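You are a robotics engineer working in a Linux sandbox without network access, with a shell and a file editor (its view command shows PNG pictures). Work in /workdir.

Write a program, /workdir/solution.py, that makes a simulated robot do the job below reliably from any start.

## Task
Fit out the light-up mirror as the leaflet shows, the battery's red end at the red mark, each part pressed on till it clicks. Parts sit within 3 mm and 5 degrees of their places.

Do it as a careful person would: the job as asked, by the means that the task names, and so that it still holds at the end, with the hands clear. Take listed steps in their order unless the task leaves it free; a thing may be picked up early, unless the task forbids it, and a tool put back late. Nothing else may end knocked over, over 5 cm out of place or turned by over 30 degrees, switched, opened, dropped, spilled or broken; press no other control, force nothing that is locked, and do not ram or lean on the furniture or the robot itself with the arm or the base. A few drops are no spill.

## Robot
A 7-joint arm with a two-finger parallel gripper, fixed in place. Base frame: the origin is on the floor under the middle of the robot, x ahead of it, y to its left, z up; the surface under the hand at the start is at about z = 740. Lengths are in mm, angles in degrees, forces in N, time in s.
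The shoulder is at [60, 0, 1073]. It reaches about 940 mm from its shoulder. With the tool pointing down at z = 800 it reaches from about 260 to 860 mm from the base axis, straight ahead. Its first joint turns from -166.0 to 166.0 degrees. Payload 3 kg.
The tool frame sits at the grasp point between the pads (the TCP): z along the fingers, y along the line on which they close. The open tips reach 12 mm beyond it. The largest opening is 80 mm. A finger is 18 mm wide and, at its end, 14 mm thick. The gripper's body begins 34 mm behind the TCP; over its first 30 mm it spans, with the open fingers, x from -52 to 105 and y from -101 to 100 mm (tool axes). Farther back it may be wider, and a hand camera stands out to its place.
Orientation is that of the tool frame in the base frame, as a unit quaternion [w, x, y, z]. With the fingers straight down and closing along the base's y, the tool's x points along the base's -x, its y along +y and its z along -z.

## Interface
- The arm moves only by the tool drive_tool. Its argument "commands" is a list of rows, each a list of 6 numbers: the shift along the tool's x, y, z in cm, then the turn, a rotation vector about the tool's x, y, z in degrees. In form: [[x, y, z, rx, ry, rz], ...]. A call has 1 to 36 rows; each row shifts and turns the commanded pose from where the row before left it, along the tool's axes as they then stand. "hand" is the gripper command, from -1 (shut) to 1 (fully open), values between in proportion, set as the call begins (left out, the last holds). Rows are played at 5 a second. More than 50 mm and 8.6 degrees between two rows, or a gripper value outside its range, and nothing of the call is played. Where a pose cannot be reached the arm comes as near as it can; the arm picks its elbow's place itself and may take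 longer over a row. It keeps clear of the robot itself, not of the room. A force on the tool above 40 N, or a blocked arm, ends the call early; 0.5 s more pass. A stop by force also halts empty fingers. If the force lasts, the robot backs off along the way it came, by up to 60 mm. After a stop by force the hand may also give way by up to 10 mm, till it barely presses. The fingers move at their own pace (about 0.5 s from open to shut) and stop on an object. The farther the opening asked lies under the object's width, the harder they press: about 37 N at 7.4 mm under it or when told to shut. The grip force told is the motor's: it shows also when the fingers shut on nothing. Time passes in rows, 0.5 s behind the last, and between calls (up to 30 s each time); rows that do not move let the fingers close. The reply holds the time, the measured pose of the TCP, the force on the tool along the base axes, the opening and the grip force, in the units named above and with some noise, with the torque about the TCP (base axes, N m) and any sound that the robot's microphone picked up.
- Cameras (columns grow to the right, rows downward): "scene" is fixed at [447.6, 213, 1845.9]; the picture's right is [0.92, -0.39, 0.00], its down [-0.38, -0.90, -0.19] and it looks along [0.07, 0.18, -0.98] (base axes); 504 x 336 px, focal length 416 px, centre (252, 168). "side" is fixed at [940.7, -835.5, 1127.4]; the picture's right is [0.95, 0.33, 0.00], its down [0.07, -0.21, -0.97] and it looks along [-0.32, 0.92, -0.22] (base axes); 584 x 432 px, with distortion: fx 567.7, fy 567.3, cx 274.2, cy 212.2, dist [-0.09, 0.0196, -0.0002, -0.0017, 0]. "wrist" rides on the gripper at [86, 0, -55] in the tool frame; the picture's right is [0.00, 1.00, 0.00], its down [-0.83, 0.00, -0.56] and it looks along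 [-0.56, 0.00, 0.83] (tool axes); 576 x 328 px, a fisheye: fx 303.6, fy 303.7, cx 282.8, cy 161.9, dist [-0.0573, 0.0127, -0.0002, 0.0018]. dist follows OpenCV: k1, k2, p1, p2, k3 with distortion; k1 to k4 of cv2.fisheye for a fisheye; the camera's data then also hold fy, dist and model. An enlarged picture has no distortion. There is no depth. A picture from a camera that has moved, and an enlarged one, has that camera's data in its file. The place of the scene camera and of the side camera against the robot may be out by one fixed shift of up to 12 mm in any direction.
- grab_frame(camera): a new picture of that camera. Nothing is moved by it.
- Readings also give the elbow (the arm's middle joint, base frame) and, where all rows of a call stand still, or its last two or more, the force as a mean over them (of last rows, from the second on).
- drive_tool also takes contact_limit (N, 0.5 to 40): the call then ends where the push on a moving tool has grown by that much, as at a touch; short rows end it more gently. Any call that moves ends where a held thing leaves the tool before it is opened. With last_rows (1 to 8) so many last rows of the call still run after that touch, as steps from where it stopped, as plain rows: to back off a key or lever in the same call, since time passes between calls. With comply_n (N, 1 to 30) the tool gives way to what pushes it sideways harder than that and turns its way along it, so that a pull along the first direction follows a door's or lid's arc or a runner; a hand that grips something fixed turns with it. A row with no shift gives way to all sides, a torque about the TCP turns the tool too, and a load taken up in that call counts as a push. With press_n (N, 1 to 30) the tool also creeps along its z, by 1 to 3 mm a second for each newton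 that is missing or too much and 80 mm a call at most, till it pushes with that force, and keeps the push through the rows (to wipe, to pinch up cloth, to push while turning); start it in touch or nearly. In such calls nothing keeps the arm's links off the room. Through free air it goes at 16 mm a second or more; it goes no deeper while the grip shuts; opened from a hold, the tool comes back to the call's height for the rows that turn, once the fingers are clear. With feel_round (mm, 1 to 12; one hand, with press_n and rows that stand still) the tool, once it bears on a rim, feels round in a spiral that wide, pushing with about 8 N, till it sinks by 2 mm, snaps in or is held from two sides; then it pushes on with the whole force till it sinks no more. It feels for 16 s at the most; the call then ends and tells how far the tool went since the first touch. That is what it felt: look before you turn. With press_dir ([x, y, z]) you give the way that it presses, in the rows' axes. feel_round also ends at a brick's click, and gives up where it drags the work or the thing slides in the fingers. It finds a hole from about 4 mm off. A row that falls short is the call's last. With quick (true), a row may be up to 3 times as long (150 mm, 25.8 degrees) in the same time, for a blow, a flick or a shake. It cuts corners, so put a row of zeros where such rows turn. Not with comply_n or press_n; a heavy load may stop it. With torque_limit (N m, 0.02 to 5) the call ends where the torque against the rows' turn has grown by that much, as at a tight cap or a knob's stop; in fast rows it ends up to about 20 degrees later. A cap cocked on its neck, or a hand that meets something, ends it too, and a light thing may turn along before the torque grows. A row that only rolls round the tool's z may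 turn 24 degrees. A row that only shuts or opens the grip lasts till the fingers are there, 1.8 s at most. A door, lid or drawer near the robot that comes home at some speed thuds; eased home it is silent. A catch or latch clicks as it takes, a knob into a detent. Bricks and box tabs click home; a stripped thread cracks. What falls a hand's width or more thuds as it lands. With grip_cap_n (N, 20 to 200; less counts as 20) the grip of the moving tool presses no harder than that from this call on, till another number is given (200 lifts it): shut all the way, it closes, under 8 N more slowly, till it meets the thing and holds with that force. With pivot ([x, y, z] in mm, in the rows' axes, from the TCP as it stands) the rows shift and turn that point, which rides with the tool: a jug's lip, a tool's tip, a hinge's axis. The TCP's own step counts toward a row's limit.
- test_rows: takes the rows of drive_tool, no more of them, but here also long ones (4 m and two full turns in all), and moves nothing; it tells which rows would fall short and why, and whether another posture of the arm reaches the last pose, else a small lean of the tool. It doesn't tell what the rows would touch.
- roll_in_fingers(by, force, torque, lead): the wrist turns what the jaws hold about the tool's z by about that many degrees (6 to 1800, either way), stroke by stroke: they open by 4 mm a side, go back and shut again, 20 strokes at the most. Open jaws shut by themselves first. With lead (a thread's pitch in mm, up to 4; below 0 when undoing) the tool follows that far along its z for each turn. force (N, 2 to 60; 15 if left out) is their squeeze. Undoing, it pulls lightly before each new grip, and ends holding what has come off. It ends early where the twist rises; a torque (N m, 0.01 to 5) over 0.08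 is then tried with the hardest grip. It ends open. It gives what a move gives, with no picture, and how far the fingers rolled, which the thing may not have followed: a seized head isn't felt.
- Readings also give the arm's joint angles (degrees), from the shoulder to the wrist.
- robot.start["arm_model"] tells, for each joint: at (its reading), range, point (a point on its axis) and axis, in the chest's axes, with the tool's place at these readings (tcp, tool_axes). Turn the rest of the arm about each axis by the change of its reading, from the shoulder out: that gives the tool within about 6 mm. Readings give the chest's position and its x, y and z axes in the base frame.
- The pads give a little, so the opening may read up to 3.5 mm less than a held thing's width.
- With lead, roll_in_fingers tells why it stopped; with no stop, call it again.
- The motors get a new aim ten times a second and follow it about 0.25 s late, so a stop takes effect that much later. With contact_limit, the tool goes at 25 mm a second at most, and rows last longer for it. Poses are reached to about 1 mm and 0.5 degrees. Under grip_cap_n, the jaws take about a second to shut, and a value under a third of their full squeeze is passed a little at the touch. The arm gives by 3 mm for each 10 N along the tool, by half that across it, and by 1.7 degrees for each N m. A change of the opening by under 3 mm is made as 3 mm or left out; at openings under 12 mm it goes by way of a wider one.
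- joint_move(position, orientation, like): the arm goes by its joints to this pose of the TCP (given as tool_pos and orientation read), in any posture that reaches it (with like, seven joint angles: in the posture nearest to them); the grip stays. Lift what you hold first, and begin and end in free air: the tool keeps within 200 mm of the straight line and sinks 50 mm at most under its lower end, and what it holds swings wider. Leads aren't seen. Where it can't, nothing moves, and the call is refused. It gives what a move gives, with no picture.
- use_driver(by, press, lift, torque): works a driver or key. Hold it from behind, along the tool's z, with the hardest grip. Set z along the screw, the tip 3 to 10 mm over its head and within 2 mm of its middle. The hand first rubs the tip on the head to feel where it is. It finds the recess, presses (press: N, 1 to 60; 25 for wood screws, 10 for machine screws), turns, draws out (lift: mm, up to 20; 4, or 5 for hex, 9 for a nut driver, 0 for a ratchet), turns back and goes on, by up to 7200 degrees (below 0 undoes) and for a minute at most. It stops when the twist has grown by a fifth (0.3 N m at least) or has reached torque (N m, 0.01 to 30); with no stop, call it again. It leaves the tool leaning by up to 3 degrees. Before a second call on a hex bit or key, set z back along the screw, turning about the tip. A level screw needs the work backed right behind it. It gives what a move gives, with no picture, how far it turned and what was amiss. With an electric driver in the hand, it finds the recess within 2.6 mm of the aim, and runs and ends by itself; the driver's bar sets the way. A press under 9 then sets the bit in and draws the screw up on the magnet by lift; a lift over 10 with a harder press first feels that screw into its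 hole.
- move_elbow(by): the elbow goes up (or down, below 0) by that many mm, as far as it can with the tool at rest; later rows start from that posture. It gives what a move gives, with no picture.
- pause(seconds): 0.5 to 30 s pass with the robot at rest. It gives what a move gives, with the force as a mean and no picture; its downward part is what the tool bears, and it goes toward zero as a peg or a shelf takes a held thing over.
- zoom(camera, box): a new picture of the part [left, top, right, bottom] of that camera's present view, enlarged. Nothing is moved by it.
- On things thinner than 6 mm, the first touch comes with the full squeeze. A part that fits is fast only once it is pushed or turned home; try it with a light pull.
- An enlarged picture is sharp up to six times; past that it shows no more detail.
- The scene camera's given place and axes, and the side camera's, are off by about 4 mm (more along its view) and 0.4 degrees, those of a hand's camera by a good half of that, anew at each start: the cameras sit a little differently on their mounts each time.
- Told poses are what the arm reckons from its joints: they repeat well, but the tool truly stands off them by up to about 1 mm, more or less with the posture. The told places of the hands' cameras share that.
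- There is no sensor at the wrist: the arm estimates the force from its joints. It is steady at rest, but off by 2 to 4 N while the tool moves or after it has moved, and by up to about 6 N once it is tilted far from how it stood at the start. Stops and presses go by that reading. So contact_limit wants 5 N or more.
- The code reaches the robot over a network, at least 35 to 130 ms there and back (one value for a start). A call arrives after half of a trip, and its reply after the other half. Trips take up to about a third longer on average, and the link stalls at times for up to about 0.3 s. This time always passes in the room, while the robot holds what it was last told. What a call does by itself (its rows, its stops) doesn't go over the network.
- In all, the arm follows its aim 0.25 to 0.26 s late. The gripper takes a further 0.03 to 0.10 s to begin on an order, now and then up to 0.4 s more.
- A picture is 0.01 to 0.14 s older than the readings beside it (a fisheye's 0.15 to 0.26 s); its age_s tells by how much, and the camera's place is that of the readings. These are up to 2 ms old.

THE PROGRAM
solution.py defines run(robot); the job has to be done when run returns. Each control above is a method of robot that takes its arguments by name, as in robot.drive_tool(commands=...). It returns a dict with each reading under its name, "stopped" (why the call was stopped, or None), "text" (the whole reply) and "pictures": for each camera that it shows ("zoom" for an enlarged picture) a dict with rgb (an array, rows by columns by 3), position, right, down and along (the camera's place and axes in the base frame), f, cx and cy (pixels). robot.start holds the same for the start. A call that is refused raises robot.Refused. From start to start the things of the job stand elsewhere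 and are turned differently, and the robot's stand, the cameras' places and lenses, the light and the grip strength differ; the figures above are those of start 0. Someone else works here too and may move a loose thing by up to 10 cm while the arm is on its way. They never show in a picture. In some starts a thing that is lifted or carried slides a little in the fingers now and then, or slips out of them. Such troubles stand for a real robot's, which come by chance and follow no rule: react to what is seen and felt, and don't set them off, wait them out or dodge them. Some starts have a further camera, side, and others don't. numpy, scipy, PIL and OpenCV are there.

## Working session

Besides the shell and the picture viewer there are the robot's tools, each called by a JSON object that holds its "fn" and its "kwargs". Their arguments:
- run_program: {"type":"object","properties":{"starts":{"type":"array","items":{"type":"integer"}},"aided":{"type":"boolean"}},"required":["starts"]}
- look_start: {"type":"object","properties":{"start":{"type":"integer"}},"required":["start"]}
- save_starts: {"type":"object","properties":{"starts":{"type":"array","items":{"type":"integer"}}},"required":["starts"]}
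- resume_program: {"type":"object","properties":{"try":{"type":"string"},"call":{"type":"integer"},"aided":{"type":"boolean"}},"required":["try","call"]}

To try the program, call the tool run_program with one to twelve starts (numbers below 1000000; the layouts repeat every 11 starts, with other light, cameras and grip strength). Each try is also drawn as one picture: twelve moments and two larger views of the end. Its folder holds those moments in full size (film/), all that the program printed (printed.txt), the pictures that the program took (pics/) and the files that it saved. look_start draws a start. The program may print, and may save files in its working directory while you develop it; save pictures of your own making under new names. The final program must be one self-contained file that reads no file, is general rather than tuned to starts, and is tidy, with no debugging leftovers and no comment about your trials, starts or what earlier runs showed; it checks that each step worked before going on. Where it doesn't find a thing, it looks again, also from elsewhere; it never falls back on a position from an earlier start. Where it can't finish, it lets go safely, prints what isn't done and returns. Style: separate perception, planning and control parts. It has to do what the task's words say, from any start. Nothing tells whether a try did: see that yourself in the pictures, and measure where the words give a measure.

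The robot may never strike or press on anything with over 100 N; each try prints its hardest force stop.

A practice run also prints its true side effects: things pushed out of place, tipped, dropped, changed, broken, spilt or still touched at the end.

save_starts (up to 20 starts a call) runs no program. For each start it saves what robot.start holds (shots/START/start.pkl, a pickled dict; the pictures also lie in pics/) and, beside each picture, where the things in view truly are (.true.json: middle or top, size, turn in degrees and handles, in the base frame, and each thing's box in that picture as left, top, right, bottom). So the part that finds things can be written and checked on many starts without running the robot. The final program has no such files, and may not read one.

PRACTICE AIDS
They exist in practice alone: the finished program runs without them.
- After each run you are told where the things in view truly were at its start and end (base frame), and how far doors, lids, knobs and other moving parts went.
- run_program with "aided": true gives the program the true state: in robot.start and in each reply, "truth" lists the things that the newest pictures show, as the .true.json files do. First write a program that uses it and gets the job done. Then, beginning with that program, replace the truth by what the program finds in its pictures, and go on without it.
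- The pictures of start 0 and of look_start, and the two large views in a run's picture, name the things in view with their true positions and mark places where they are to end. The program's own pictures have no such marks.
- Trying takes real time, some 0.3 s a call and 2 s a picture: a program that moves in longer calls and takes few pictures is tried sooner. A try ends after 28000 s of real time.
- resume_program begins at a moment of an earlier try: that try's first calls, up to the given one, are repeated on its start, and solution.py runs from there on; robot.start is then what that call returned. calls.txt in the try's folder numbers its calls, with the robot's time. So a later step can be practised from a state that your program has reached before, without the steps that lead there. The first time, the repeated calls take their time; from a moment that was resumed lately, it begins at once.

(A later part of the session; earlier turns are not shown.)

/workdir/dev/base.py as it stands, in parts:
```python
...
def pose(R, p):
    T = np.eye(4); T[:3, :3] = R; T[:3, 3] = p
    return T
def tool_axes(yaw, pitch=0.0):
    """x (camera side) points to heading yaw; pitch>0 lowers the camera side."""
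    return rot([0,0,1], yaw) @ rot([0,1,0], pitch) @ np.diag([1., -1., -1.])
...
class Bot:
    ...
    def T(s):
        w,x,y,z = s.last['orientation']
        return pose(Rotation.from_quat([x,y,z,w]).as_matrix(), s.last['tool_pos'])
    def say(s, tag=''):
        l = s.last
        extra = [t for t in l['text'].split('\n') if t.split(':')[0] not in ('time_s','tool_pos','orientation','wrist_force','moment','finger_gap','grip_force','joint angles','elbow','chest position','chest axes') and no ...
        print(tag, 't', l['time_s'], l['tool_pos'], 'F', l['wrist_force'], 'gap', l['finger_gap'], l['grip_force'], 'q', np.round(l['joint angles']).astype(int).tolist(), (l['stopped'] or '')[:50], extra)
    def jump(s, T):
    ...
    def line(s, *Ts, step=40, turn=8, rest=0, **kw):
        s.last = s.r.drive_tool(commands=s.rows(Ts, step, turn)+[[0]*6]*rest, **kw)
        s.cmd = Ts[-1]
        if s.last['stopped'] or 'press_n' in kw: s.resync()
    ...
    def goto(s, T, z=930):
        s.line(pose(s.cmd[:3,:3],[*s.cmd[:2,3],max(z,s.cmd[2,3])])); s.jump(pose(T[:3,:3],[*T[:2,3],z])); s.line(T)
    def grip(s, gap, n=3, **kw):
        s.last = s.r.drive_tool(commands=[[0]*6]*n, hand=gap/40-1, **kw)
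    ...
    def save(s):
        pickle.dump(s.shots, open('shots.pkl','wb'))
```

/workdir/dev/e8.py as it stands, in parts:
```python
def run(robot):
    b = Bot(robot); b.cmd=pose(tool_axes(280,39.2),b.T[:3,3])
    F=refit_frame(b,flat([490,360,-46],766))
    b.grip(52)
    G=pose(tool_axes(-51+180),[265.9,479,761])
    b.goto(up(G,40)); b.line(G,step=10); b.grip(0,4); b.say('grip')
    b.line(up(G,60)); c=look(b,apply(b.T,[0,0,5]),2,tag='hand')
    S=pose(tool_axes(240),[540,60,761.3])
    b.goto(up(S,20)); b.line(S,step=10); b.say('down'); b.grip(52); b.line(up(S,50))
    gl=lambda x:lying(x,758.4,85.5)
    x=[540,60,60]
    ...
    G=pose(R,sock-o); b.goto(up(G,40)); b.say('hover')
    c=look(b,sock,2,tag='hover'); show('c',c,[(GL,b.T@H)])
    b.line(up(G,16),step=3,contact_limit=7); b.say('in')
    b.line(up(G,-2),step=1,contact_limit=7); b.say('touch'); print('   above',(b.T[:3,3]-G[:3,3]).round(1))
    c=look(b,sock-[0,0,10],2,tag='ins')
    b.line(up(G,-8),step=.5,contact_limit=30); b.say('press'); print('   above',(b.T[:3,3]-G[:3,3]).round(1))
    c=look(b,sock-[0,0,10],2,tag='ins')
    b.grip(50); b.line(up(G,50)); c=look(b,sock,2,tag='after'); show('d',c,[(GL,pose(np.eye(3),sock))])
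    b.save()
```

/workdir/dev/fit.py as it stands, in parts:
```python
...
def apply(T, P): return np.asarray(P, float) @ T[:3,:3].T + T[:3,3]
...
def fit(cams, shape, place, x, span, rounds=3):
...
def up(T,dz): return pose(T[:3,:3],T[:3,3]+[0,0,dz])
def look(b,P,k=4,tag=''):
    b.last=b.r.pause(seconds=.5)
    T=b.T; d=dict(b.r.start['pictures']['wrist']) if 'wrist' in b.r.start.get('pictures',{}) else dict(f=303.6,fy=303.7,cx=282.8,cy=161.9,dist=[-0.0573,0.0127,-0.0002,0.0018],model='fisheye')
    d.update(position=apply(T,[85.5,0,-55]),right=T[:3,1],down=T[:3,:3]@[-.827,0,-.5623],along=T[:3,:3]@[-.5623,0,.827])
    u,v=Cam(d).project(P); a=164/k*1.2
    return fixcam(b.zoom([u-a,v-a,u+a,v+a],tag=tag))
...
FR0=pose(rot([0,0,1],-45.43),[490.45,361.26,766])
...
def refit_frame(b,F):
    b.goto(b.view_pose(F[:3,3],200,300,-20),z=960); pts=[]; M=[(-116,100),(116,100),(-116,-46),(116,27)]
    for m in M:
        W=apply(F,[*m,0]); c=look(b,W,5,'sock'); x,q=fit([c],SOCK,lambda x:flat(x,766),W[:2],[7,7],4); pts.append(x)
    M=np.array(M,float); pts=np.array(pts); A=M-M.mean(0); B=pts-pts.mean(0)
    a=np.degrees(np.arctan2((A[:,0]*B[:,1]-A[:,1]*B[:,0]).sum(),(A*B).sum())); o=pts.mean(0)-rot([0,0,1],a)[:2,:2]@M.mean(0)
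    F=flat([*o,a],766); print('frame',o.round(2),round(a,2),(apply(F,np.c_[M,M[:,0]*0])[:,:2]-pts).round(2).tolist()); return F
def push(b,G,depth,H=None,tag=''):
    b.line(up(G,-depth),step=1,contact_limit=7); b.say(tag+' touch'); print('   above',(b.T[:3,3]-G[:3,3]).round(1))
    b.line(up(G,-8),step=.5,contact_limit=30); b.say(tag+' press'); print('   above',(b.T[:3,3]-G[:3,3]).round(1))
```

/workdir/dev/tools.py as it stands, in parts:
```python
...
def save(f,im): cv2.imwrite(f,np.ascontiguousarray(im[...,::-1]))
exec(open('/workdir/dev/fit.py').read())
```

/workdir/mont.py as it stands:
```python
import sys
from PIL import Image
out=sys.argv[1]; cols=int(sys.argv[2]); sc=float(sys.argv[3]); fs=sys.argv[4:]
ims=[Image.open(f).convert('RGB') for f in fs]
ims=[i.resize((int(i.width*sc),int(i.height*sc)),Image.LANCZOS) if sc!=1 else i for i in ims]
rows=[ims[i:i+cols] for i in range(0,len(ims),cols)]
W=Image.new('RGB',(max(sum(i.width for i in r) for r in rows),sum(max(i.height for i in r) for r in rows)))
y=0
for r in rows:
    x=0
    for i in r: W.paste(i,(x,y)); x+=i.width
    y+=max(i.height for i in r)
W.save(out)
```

{"fn": "resume_program", "kwargs": {"try": "runs/013_start0", "call": 65}}

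```text
start 0: the program crashed; ended at 161 s after 48 calls; force stops 0; side effects: mirror globe3 is still touched; picture: runs/014_start0/film.png
truly, at the start (base frame, mm): mirror frame middle [490.0, 362.0, 759.0], turned -45.0 degrees; plug-in lamp middle [826.0, 284.0, 748.0], turned -123.0 degrees; frosted globe middle [182.0, 628.0, 758.0], turned -36.0 degrees; plug-in lamp middle [799.0, 314.0, 748.0], turned 9.0 degrees; frosted globe middle [448.0, 645.0, 758.0], turned -162.0 degrees; plug-in lamp middle [789.0, 258.0, 748.0], turned 116.0 degrees; frosted globe middle [424.0, 569.0, 758.0], turned -65.0 degrees; plug-in lamp middle [875.0, 145.0, 748.0], turned 33.0 degrees; frosted globe middle [264.0, 482.0, 758.0], turned 39.0 degrees; plug-in lamp middle [628.0, 143.0, 748.0], turned -24.0 degrees; frosted globe middle [118.0, 519.0, 758.0], turned -45.0 degrees; plug-in lamp middle [756.0, 383.0, 748.0], turned -46.0 degrees; frosted globe middle [525.0, 593.0, 758.0], turned 107.0 degrees; plug-in lamp middle [800.0, 0.0, 748.0], turned -99.0 degrees; frosted globe middle [347.0, 595.0, 758.0], turned -106.0 degrees; plug-in lamp middle [886.0, 214.0, 748.0], turned 39.0 degrees
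truly, at the end (base frame, mm): mirror frame middle [490.0, 360.0, 759.0], turned -46.0 degrees; plug-in lamp middle [826.0, 284.0, 748.0], turned -123.0 degrees; frosted globe middle [182.0, 628.0, 758.0], turned -36.0 degrees; plug-in lamp middle [799.0, 314.0, 748.0], turned 9.0 degrees; frosted globe middle [448.0, 645.0, 758.0], turned -162.0 degrees; plug-in lamp middle [789.0, 258.0, 748.0], turned 116.0 degrees; frosted globe middle [424.0, 569.0, 758.0], turned -65.0 degrees; plug-in lamp middle [875.0, 145.0, 748.0], turned 33.0 degrees; frosted globe middle [543.0, 247.0, 817.0], turned -170.0 degrees; plug-in lamp middle [538.0, 244.0, 782.0], turned -64.0 degrees; frosted globe middle [118.0, 519.0, 758.0], turned -45.0 degrees; plug-in lamp middle [756.0, 383.0, 748.0], turned -46.0 degrees; frosted globe middle [525.0, 593.0, 758.0], turned 107.0 degrees; plug-in lamp middle [800.0, 0.0, 748.0], turned -99.0 degrees; frosted globe middle [347.0, 595.0, 758.0], turned -106.0 degrees; plug-in lamp middle [886.0, 214.0, 748.0], turned 39.0 degrees
frame [492.87 360.49] -44.98 [[0.04, 0.93], [-5.21, -2.81], [1.6, -0.78], [3.58, 2.66]]
grip t 122.9 [265.6, 478.9, 761.3] F [-1.5, 1.1, -1.5] gap 37.1 36.7 q [82, 31, -13, 130, 19, 20, 104]  ['mean force: [-1.39, 1.14, -1.44]']
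down t 133.3 [539.7, 59.7, 761.3] F [-1.2, 0.7, -1.2] gap 37.1 36.9 q [17, 27, -8, 138, 13, 15, -63]  []
[539.62949301  60.02103267  59.08605697] 0.6071428571428571
[539.63974741  60.04499482  59.05875702] 0.6071428571428571
down t 144.2 [541.2, 62.4, 760.8] F [-3.5, 4.0, 1.2] gap 51.8 0.0 q [20, 45, -1, 105, -32, 79, -20]  []
grip t 145.8 [541.1, 62.4, 760.7] F [-3.5, 3.9, 1.3] gap 37.4 37.2 q [20, 45, -1, 105, -32, 79, -20]  ['mean force: [-3.53, 3.92, 1.26]']
inhand [-0.02435288 -0.04572778  0.17235288  1.54601807 -0.35678776] 0.8863636363636364
phi 31.473514128835838
hover t 154.8 [542.6, 244.0, 834.9] F [-0.3, 1.9, -1.6] gap 37.4 36.7 q [16, 22, 6, 128, 55, 36, -126]  []
in t 157.7 [543.0, 244.5, 823.3] F [-1.9, 1.4, -0.3] gap 37.4 37.1 q [18, 24, 4, 128, 57, 35, -128] stopped in row 6: the force on the tool changed by []
touch t 159.4 [542.9, 244.4, 823.2] F [-1.6, 2.2, -2.4] gap 37.4 37.1 q [18, 24, 4, 128, 57, 35, -128] stopped in row 5: the force on the tool changed by []
   above [ 0.1  0.5 28.3]
Traceback (most recent call last):
  File "solution.py", line 313, in run
    b.line(up(G,-8),step=.5,contact_limit=30); b.say('press'); print('   above',(b.T[:3,3]-G[:3,3]).round(1))
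    ~~~~~~^^^^^^^^^^^^^^^^^^^^^^^^^^^^^^^^^^^
  File "solution.py", line 114, in line
    s.last = s.r.drive_tool(commands=s.rows(Ts, step, turn)+[[0]*6]*rest, **kw)
             ~~~~~~~~~~~~~~^^^^^^^^^^^^^^^^^^^^^^^^^^^^^^^^^^^^^^^^^^^^^^^^^^^^
Refused: the rows must be a list of 1 to 36 entries
```

```bash
cd /workdir; R=runs/014_start0; Z=($(ls $R/pics/*zoom.png)); echo ${#Z[@]}; python3 mont.py m1.png 4 0.55 ${Z[@]: -10:4} ${Z[@]: -6:1} $R/a.png $R/b.png $R/c.png
```

```text
10
```

View /workdir/m1.png

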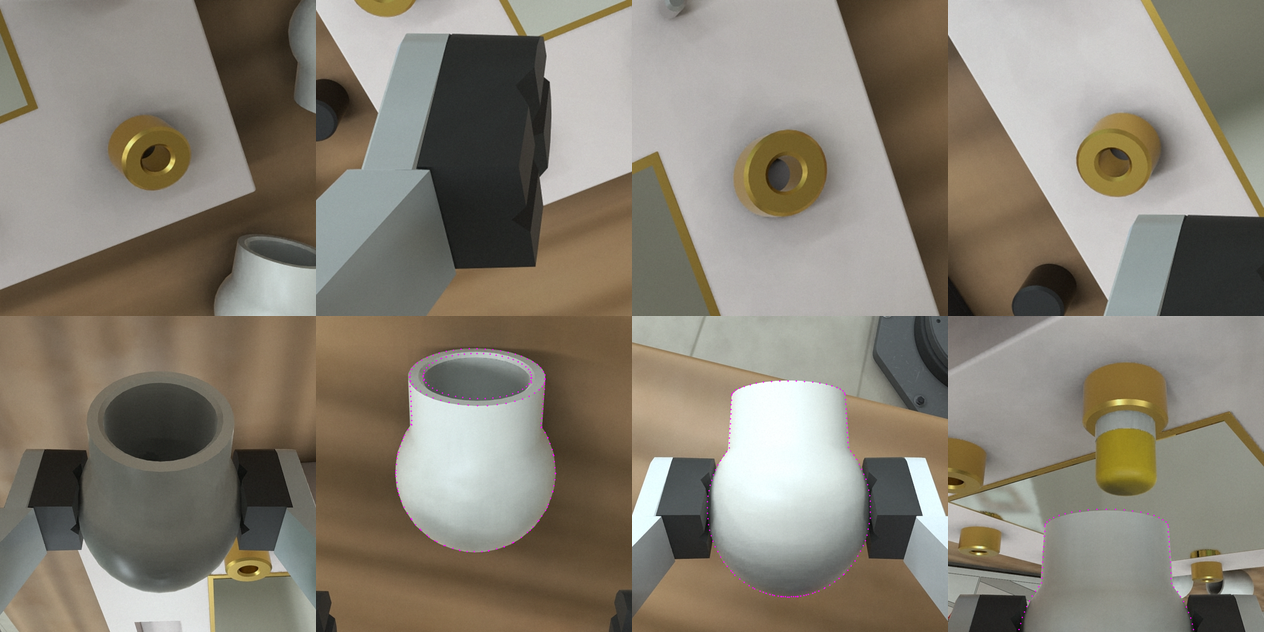

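```bash
cd /workdir && python3 - <<'E'
s=open('dev/fit.py').read()
s=s.replace("M=[(-116,100),(116,100),(-116,-46),(116,27)]","M=[(-116,100),(-116,-46),(116,27)]").replace("b.line(up(G,-8),step=.5,contact_limit=30); b.say(tag+' press')","b.line(up(b.cmd,-14),step=.5,contact_limit=30); b.say(tag+' press')")
open('dev/fit.py','w').write(s)
s=open('dev/e8.py').read()
s=s.replace("b.line(up(G,-8),step=.5,contact_limit=30)","b.line(up(b.cmd,-14),step=.5,contact_limit=30)")
s=s.replace("    b.save()\n",'''    F=refit_frame(b,F); fy=np.degrees(np.arctan2(F[1,0],F[0,0]))
    for n,x,w,hz,tgt,tz in (('battery',[587.4,190.1,-148.2],28,22,(0,-100),766-10),('cover',[732,72.5,-73.2],35,18,(0,-100),766),('button',[667.1,281.2,200],18,14,(-105,-100),766),('knob',[688.2,174.5,240],24,16,(105,-100),766)):
        b.grip(w+12); gz=max(hz+3,15)
        G=pose(tool_axes(x[2]),[x[0],x[1],740+gz]); b.goto(up(G,30)); b.line(G,step=10); b.grip(0,4); b.say(n+' grip'); gz=b.T[2,3]-740; off=b.T[:3,3]-G[:3,3]; ox=off@G[:3,0]
        b.line(up(G,60)); c=look(b,apply(b.T,[0,0,12]),2,tag='hand')
        P=apply(F,[*tgt,0]); R=tool_axes(fy if n in('battery','cover') else 200); G=pose(R,np.array([P[0],P[1],tz+gz])+ox*R[:,0])
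        b.goto(up(G,30)); b.line(up(G,17),step=5); c=look(b,P,2,tag='hover')
        push(b,G,4,tag=n)
        b.grip(w+10); b.line(up(G,50)); c=look(b,P,2,tag='after')
    b.save()
''')
open('dev/e8.py','w').write(s)
E
cat dev/base.py dev/fit.py dev/e8.py > solution.py
```

```text
(no output)
```

{"fn": "resume_program", "kwargs": {"try": "runs/013_start0", "call": 65}}

```text
start 0: the program ran to its end; ended at 321 s after 145 calls; force stops 2, the hardest at 40 N; side effects: none; picture: runs/015_start0/film.png
truly, at the start (base frame, mm): mirror frame middle [490.0, 362.0, 759.0], turned -45.0 degrees; plug-in lamp middle [826.0, 284.0, 748.0], turned -123.0 degrees; frosted globe middle [182.0, 628.0, 758.0], turned -36.0 degrees; plug-in lamp middle [799.0, 314.0, 748.0], turned 9.0 degrees; frosted globe middle [448.0, 645.0, 758.0], turned -162.0 degrees; plug-in lamp middle [789.0, 258.0, 748.0], turned 116.0 degrees; frosted globe middle [424.0, 569.0, 758.0], turned -65.0 degrees; plug-in lamp middle [875.0, 145.0, 748.0], turned 33.0 degrees; frosted globe middle [264.0, 482.0, 758.0], turned 39.0 degrees; plug-in lamp middle [628.0, 143.0, 748.0], turned -24.0 degrees; frosted globe middle [118.0, 519.0, 758.0], turned -45.0 degrees; plug-in lamp middle [756.0, 383.0, 748.0], turned -46.0 degrees; frosted globe middle [525.0, 593.0, 758.0], turned 107.0 degrees; plug-in lamp middle [800.0, 0.0, 748.0], turned -99.0 degrees; frosted globe middle [347.0, 595.0, 758.0], turned -106.0 degrees; plug-in lamp middle [886.0, 214.0, 748.0], turned 39.0 degrees
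truly, at the end (base frame, mm): mirror frame middle [479.0, 348.0, 759.0], turned -46.0 degrees; plug-in lamp middle [826.0, 284.0, 748.0], turned -123.0 degrees; frosted globe middle [182.0, 628.0, 758.0], turned -36.0 degrees; plug-in lamp middle [799.0, 314.0, 748.0], turned 9.0 degrees; frosted globe middle [448.0, 645.0, 758.0], turned -162.0 degrees; plug-in lamp middle [789.0, 258.0, 748.0], turned 116.0 degrees; frosted globe middle [424.0, 569.0, 758.0], turned -65.0 degrees; plug-in lamp middle [875.0, 145.0, 748.0], turned 33.0 degrees; frosted globe middle [526.0, 233.0, 789.0], turned -170.0 degrees; plug-in lamp middle [526.0, 233.0, 782.0], turned -64.0 degrees; frosted globe middle [118.0, 519.0, 758.0], turned -45.0 degrees; plug-in lamp middle [756.0, 383.0, 748.0], turned -46.0 degrees; frosted globe middle [525.0, 593.0, 758.0], turned 107.0 degrees; plug-in lamp middle [800.0, 0.0, 748.0], turned -99.0 degrees; frosted globe middle [347.0, 595.0, 758.0], turned -106.0 degrees; plug-in lamp middle [886.0, 214.0, 748.0], turned 39.0 degrees
anged b ['heard: snap']
   above [-0.2 -0.3 -1.9]
frame [490.42 359.4 ] -45.88 [[0.02, 0.04], [-0.06, -0.01], [0.03, -0.03]]
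battery grip t 190.4 [587.7, 190.7, 776.6] F [-1.1, 0.5, 0.4] gap 0.0 25.5 q [21, 32, -1, 123, 1, 25, -12]  ['mean force: [-0.98, 0.72, 0.28]', 'stops so far: 1, the hardest at 40 N']
battery touch t 206.4 [418.4, 289.9, 788.7] F [-0.1, 1.0, -0.7] gap 0.0 25.8 q [38, 20, 1, 144, -1, 16, -94]  ['stops so far: 1, the hardest at 40 N']
   above [ 0.2 -0.3 -3.9]
battery press t 212.6 [418.4, 290.0, 774.9] F [-2.8, 0.3, 0.3] gap 0.0 26.0 q [38, 22, 1, 143, -1, 14, -94]  ['stops so far: 1, the hardest at 40 N']
   above [  0.2  -0.2 -17.7]
cover grip t 230.9 [732.0, 72.9, 760.7] F [-2.7, 2.3, -0.7] gap 34.6 37.2 q [4, 48, 2, 95, -3, 37, -99]  ['mean force: [-2.75, 2.3, -0.67]', 'stops so far: 1, the hardest at 40 N']
cover touch t 244.8 [418.5, 290.7, 786.7] F [-0.3, 2.0, 0.9] gap 34.6 37.3 q [37, 21, 2, 143, -2, 16, -94] stopped in row 21: the force on the tool changed b ['stops so far: 1, the hardest at 40 N']
   above [0.1 0.6 0. ]
cover press t 250.5 [419.2, 290.5, 786.2] F [-0.7, 1.8, 0.0] gap 34.6 36.7 q [37, 21, 2, 144, -2, 16, -94] stopped in row 26: the force on the tool changed b ['stops so far: 1, the hardest at 40 N']
   above [ 0.8  0.4 -0.5]
button grip t 264.5 [666.8, 280.6, 759.5] F [-2.9, 2.5, -1.4] gap 16.6 37.3 q [25, 47, 0, 97, 0, 36, 4]  ['mean force: [-2.86, 2.46, -1.35]', 'stops so far: 2, the hardest at 40 N']
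button touch t 278.4 [345.3, 365.3, 785.3] F [-0.8, 1.3, 0.9] gap 16.6 37.3 q [51, 21, 1, 143, -1, 16, 32] stopped in row 21: the force on the tool changed b ['stops so far: 2, the hardest at 40 N']
   above [ 0.2  0.3 -0.2]
button press t 284.6 [346.4, 365.9, 781.3] F [-3.6, -3.0, 24.3] gap 16.6 37.2 q [51, 22, 1, 143, -1, 15, 32]  ['stops so far: 2, the hardest at 40 N']
   above [ 1.3  0.9 -4.2]
knob grip t 297.6 [688.4, 174.9, 759.2] F [-2.3, 1.0, -0.6] gap 22.7 37.3 q [16, 45, 0, 101, 0, 34, -44]  ['mean force: [-2.29, 0.99, -0.6]', 'stops so far: 2, the hardest at 40 N']
knob touch t 311.2 [492.7, 215.0, 785.4] F [-2.1, 1.7, 1.0] gap 22.7 36.5 q [25, 23, 1, 139, -1, 18, 7] stopped in row 20: the force on the tool changed b ['stops so far: 2, the hardest at 40 N']
   above [0.6 0.4 0.2]
knob press t 317.5 [493.0, 214.5, 783.2] F [-1.5, 0.7, 1.1] gap 22.4 37.2 q [25, 23, 1, 139, -1, 17, 7] stopped in row 28: the force on the tool changed b ['stops so far: 2, the hardest at 40 N']
   above [ 0.9 -0.1 -2. ]
```

```bash
cd /workdir; R=$(ls -d runs/* | tail -1); cut -c1-75,105-200 $R/printed.txt | head -22; Z=($(ls $R/pics/*zoom.png)); echo ${#Z[@]}; python3 mont.py m1.png 5 0.55 ${Z[@]:8:3} ${Z[@]: -12:12}
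```

```text
frame [490.38 359.42] -45.91 [[0.02, 0.03], [-0.08, 0.01], [0.06, -0.04]]
grip t 121.7 [265.4, 479.1, 761.1] F [-1.5, 0.3, -0.1] gap 37.1 36.9 q [82,['mean force: [-1.51, 0.28, -0.06]']
down t 132.1 [539.7, 60.0, 761.5] F [-2.6, 0.9, -0.6] gap 37.1 37.3 q [20, ]
[539.95895651  59.73162045  59.54386486] 0.6020408163265306
[539.98877674  59.72106638  59.10339872] 0.6122448979591837
down t 142.9 [540.9, 62.0, 760.7] F [-2.2, 1.6, -0.1] gap 51.8 0.0 q [20, 4
grip t 144.5 [541.1, 62.0, 761.5] F [-2.8, 2.1, -0.9] gap 37.4 37.1 q [20, 'mean force: [-2.7, 1.89, -0.63]']
inhand [ 0.0780972   0.30090598 -0.89208818  1.25538237 -0.36211608] 0.8560
phi 31.403559284143117
hover t 152.8 [539.2, 240.9, 834.9] F [-1.0, 3.1, 0.1] gap 37.4 37.0 q [18,]
in t 156.1 [538.7, 241.1, 810.8] F [0.3, 1.6, -0.4] gap 37.4 37.1 q [18, 26
touch t 160.5 [538.6, 241.4, 795.4] F [-2.2, 1.2, 1.0] gap 37.4 36.9 q [17,opped in row 18: the force on the tool changed b []
   above [0.  0.2 0.6]
press t 167.9 [538.4, 240.9, 792.9] F [-4.4, -1.9, 0.9] gap 37.4 37.1 q [17topped in row 28: the force on the tool changed b ['heard: snap']
   above [-0.2 -0.3 -1.9]
frame [490.42 359.4 ] -45.88 [[0.02, 0.04], [-0.06, -0.01], [0.03, -0.03]]
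battery grip t 190.4 [587.7, 190.7, 776.6] F [-1.1, 0.5, 0.4] gap 0.0 25.5 2]  ['mean force: [-0.98, 0.72, 0.28]', 'stops so far: 1, the hardest at 40 N']
battery touch t 206.4 [418.4, 289.9, 788.7] F [-0.1, 1.0, -0.7] gap 0.0 25.-94]  ['stops so far: 1, the hardest at 40 N']
   above [ 0.2 -0.3 -3.9]
battery press t 212.6 [418.4, 290.0, 774.9] F [-2.8, 0.3, 0.3] gap 0.0 26.094]  ['stops so far: 1, the hardest at 40 N']
   above [  0.2  -0.2 -17.7]
cover grip t 230.9 [732.0, 72.9, 760.7] F [-2.7, 2.3, -0.7] gap 34.6 37.2 q ['mean force: [-2.75, 2.3, -0.67]', 'stops so far: 1, the hardest at 40 N']
26
```

View /workdir/m1.png

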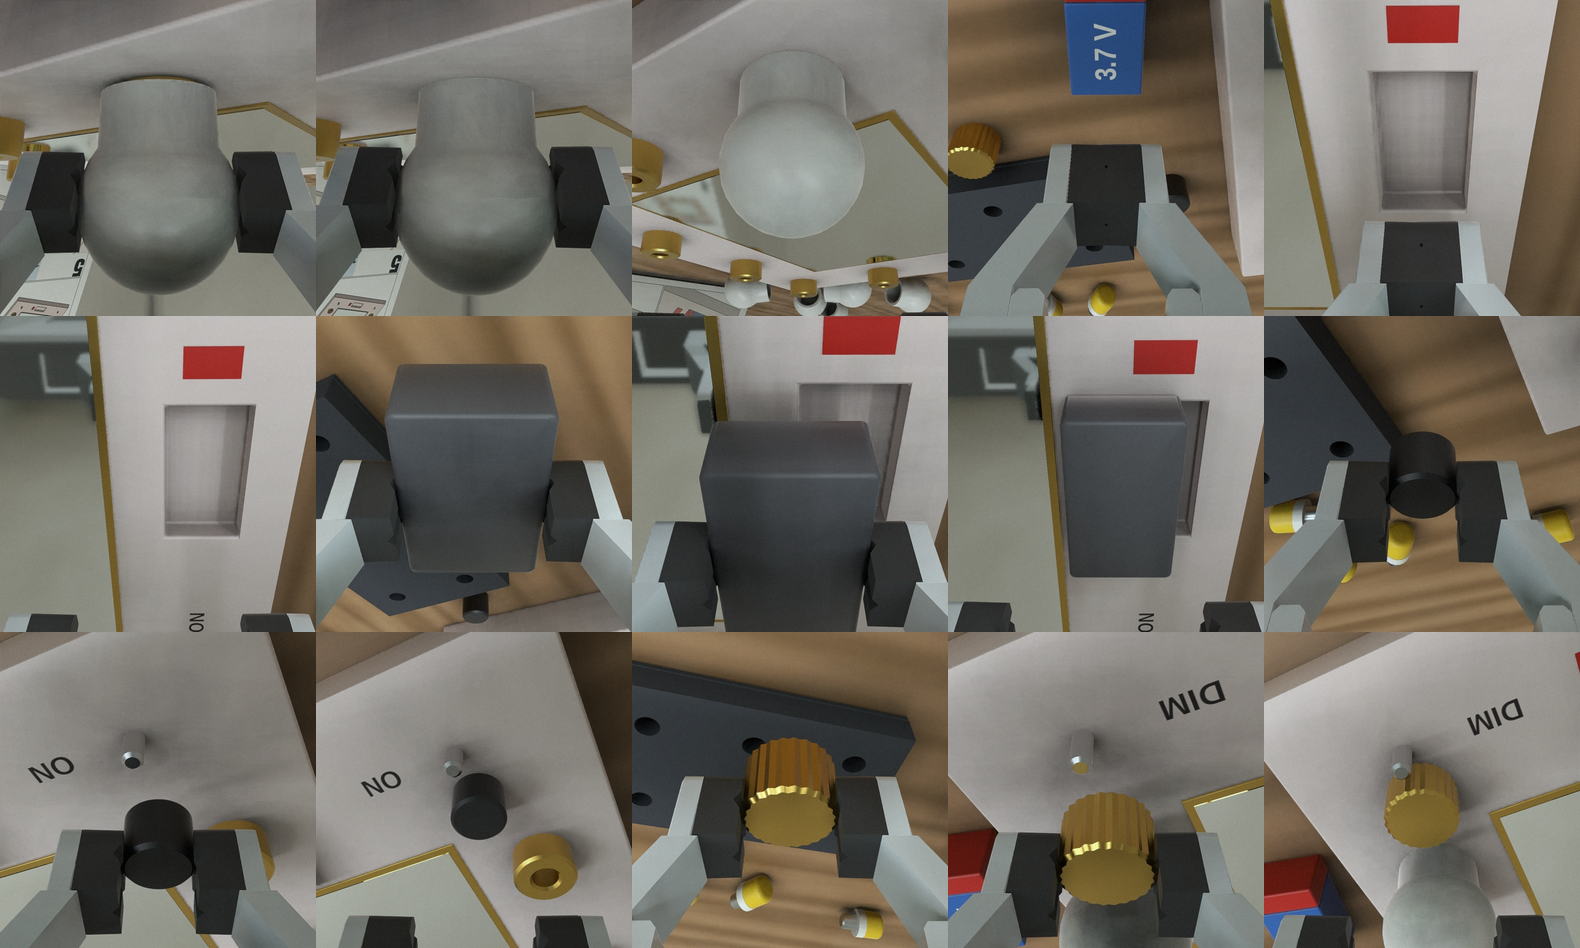

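```bash
cd /workdir && python3 - <<'E'
s=open('dev/e8.py').read()
s="def run(robot):\n    b = Bot(robot); F=FR0\n"+s[s.index("    F=refit_frame(b,F); fy"):].replace("F=refit_frame(b,F); ","")
open('dev/e9.py','w').write(s)
s=open('dev/base.py').read()
s=s.replace("'q', np.round(l['joint angles']).astype(int).tolist(), (l['stopped'] or '')[:50], extra","(l['stopped'] or '')[:30], [e for e in extra if 'mean' not in e]")
open('dev/base.py','w').write(s)
E
cat dev/base.py dev/fit.py dev/e9.py > solution.py
```

```text
(no output)
```

{"fn": "run_program", "kwargs": {"starts": [0]}}

```text
start 0: the program ran to its end; ended at 129 s after 84 calls; force stops 0; side effects: none; picture: runs/016_start0/film.png
truly, at the start (base frame, mm): mirror frame middle [490.0, 362.0, 759.0], turned -45.0 degrees; plug-in lamp middle [826.0, 284.0, 748.0], turned -123.0 degrees; frosted globe middle [182.0, 628.0, 758.0], turned -36.0 degrees; plug-in lamp middle [799.0, 314.0, 748.0], turned 9.0 degrees; frosted globe middle [448.0, 645.0, 758.0], turned -162.0 degrees; plug-in lamp middle [789.0, 258.0, 748.0], turned 116.0 degrees; frosted globe middle [424.0, 569.0, 758.0], turned -65.0 degrees; plug-in lamp middle [875.0, 145.0, 748.0], turned 33.0 degrees; frosted globe middle [264.0, 482.0, 758.0], turned 39.0 degrees; plug-in lamp middle [628.0, 143.0, 748.0], turned -24.0 degrees; frosted globe middle [118.0, 519.0, 758.0], turned -45.0 degrees; plug-in lamp middle [756.0, 383.0, 748.0], turned -46.0 degrees; frosted globe middle [525.0, 593.0, 758.0], turned 107.0 degrees; plug-in lamp middle [800.0, 0.0, 748.0], turned -99.0 degrees; frosted globe middle [347.0, 595.0, 758.0], turned -106.0 degrees; plug-in lamp middle [886.0, 214.0, 748.0], turned 39.0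 degrees
truly, at the end (base frame, mm): mirror frame middle [490.0, 361.0, 759.0], turned -45.0 degrees; plug-in lamp middle [826.0, 284.0, 748.0], turned -123.0 degrees; frosted globe middle [182.0, 628.0, 758.0], turned -36.0 degrees; plug-in lamp middle [799.0, 314.0, 748.0], turned 9.0 degrees; frosted globe middle [448.0, 645.0, 758.0], turned -162.0 degrees; plug-in lamp middle [789.0, 258.0, 748.0], turned 116.0 degrees; frosted globe middle [424.0, 569.0, 758.0], turned -65.0 degrees; plug-in lamp middle [875.0, 145.0, 748.0], turned 33.0 degrees; frosted globe middle [264.0, 482.0, 758.0], turned 39.0 degrees; plug-in lamp middle [628.0, 143.0, 748.0], turned -24.0 degrees; frosted globe middle [118.0, 519.0, 758.0], turned -45.0 degrees; plug-in lamp middle [756.0, 383.0, 748.0], turned -46.0 degrees; frosted globe middle [525.0, 593.0, 758.0], turned 107.0 degrees; plug-in lamp middle [800.0, 0.0, 748.0], turned -99.0 degrees; frosted globe middle [347.0, 595.0, 758.0], turned -106.0 degrees; plug-in lamp middle [886.0, 214.0, 748.0], turned 39.0 degrees
battery grip t 9.5 [587.4, 189.5, 764.8] F [-2.4, 2.6, 0.3] gap 27.2 36.9  []
battery touch t 22.7 [419.0, 291.3, 788.3] F [-2.3, 0.6, 1.7] gap 27.2 36.8 stopped in row 14: the force o []
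   above [-0.4  0.4  7.5]
battery press t 28.9 [419.2, 291.3, 781.7] F [-10.0, -2.1, 19.4] gap 27.2 37.2  ['heard: snap']
   above [-0.2  0.4  0.9]
cover grip t 42.4 [731.7, 72.4, 760.9] F [-2.3, 2.2, -1.3] gap 34.6 36.8  []
cover touch t 56.0 [419.5, 291.0, 788.2] F [-1.5, -0.2, 0.5] gap 34.6 37.2 stopped in row 19: the force o []
   above [ 0.3 -0.1  1.3]
cover press t 61.6 [419.2, 290.7, 787.0] F [-1.7, -0.1, -1.2] gap 34.6 36.9 stopped in row 25: the force o ['heard: snap']
   above [-0.  -0.4  0.1]
button grip t 75.2 [667.3, 281.3, 756.9] F [-1.5, 0.5, -0.4] gap 17.0 37.4  []
button touch t 88.6 [345.4, 366.0, 785.4] F [-2.0, 1.9, -1.9] gap 17.0 37.0 stopped in row 19: the force o []
   above [-0.3  0.   2.5]
button press t 94.5 [345.5, 365.8, 782.3] F [-2.8, 0.8, -0.8] gap 16.6 37.0 stopped in row 27: the force o ['heard: snap']
   above [-0.2 -0.2 -0.6]
knob grip t 107.4 [688.4, 174.7, 759.2] F [0.0, 2.5, -1.4] gap 22.7 36.9  []
knob touch t 119.1 [493.4, 216.4, 795.5] F [-2.5, 1.7, 0.0] gap 22.7 36.8 stopped in row 10: the force o []
   above [ 0.2  0.  10.3]
knob press t 125.3 [493.0, 216.2, 786.1] F [-4.3, -1.1, 10.2] gap 22.7 37.1  ['heard: snap']
   above [-0.2 -0.2  0.9]
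```

```bash
cd /workdir; R=$(ls -d runs/* | tail -1); Z=($(ls $R/pics/*zoom.png)); python3 mont.py m1.png 6 0.45 ${Z[@]: -12:12}
```

```text
(no output)
```

View /workdir/m1.png

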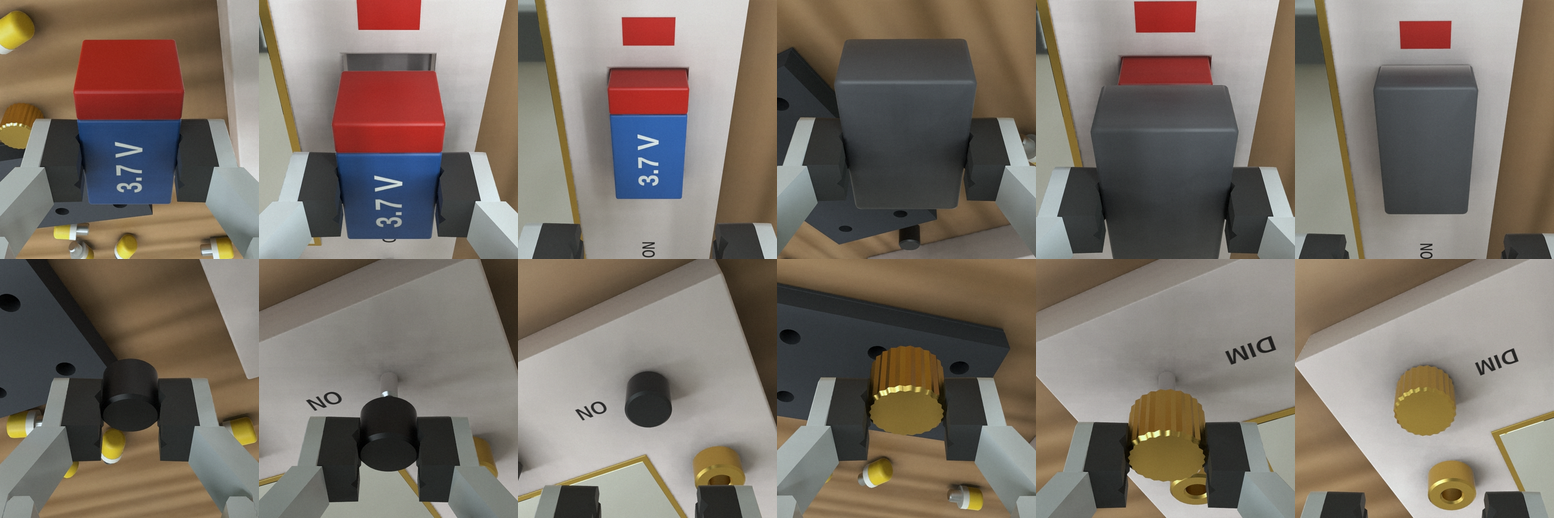

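```bash
cd /workdir; python3 mont.py m1.png 4 0.7 shots/{1,2,4,5,6,7,9,10}/pics/000_side.png
```

```text
(no output)
```

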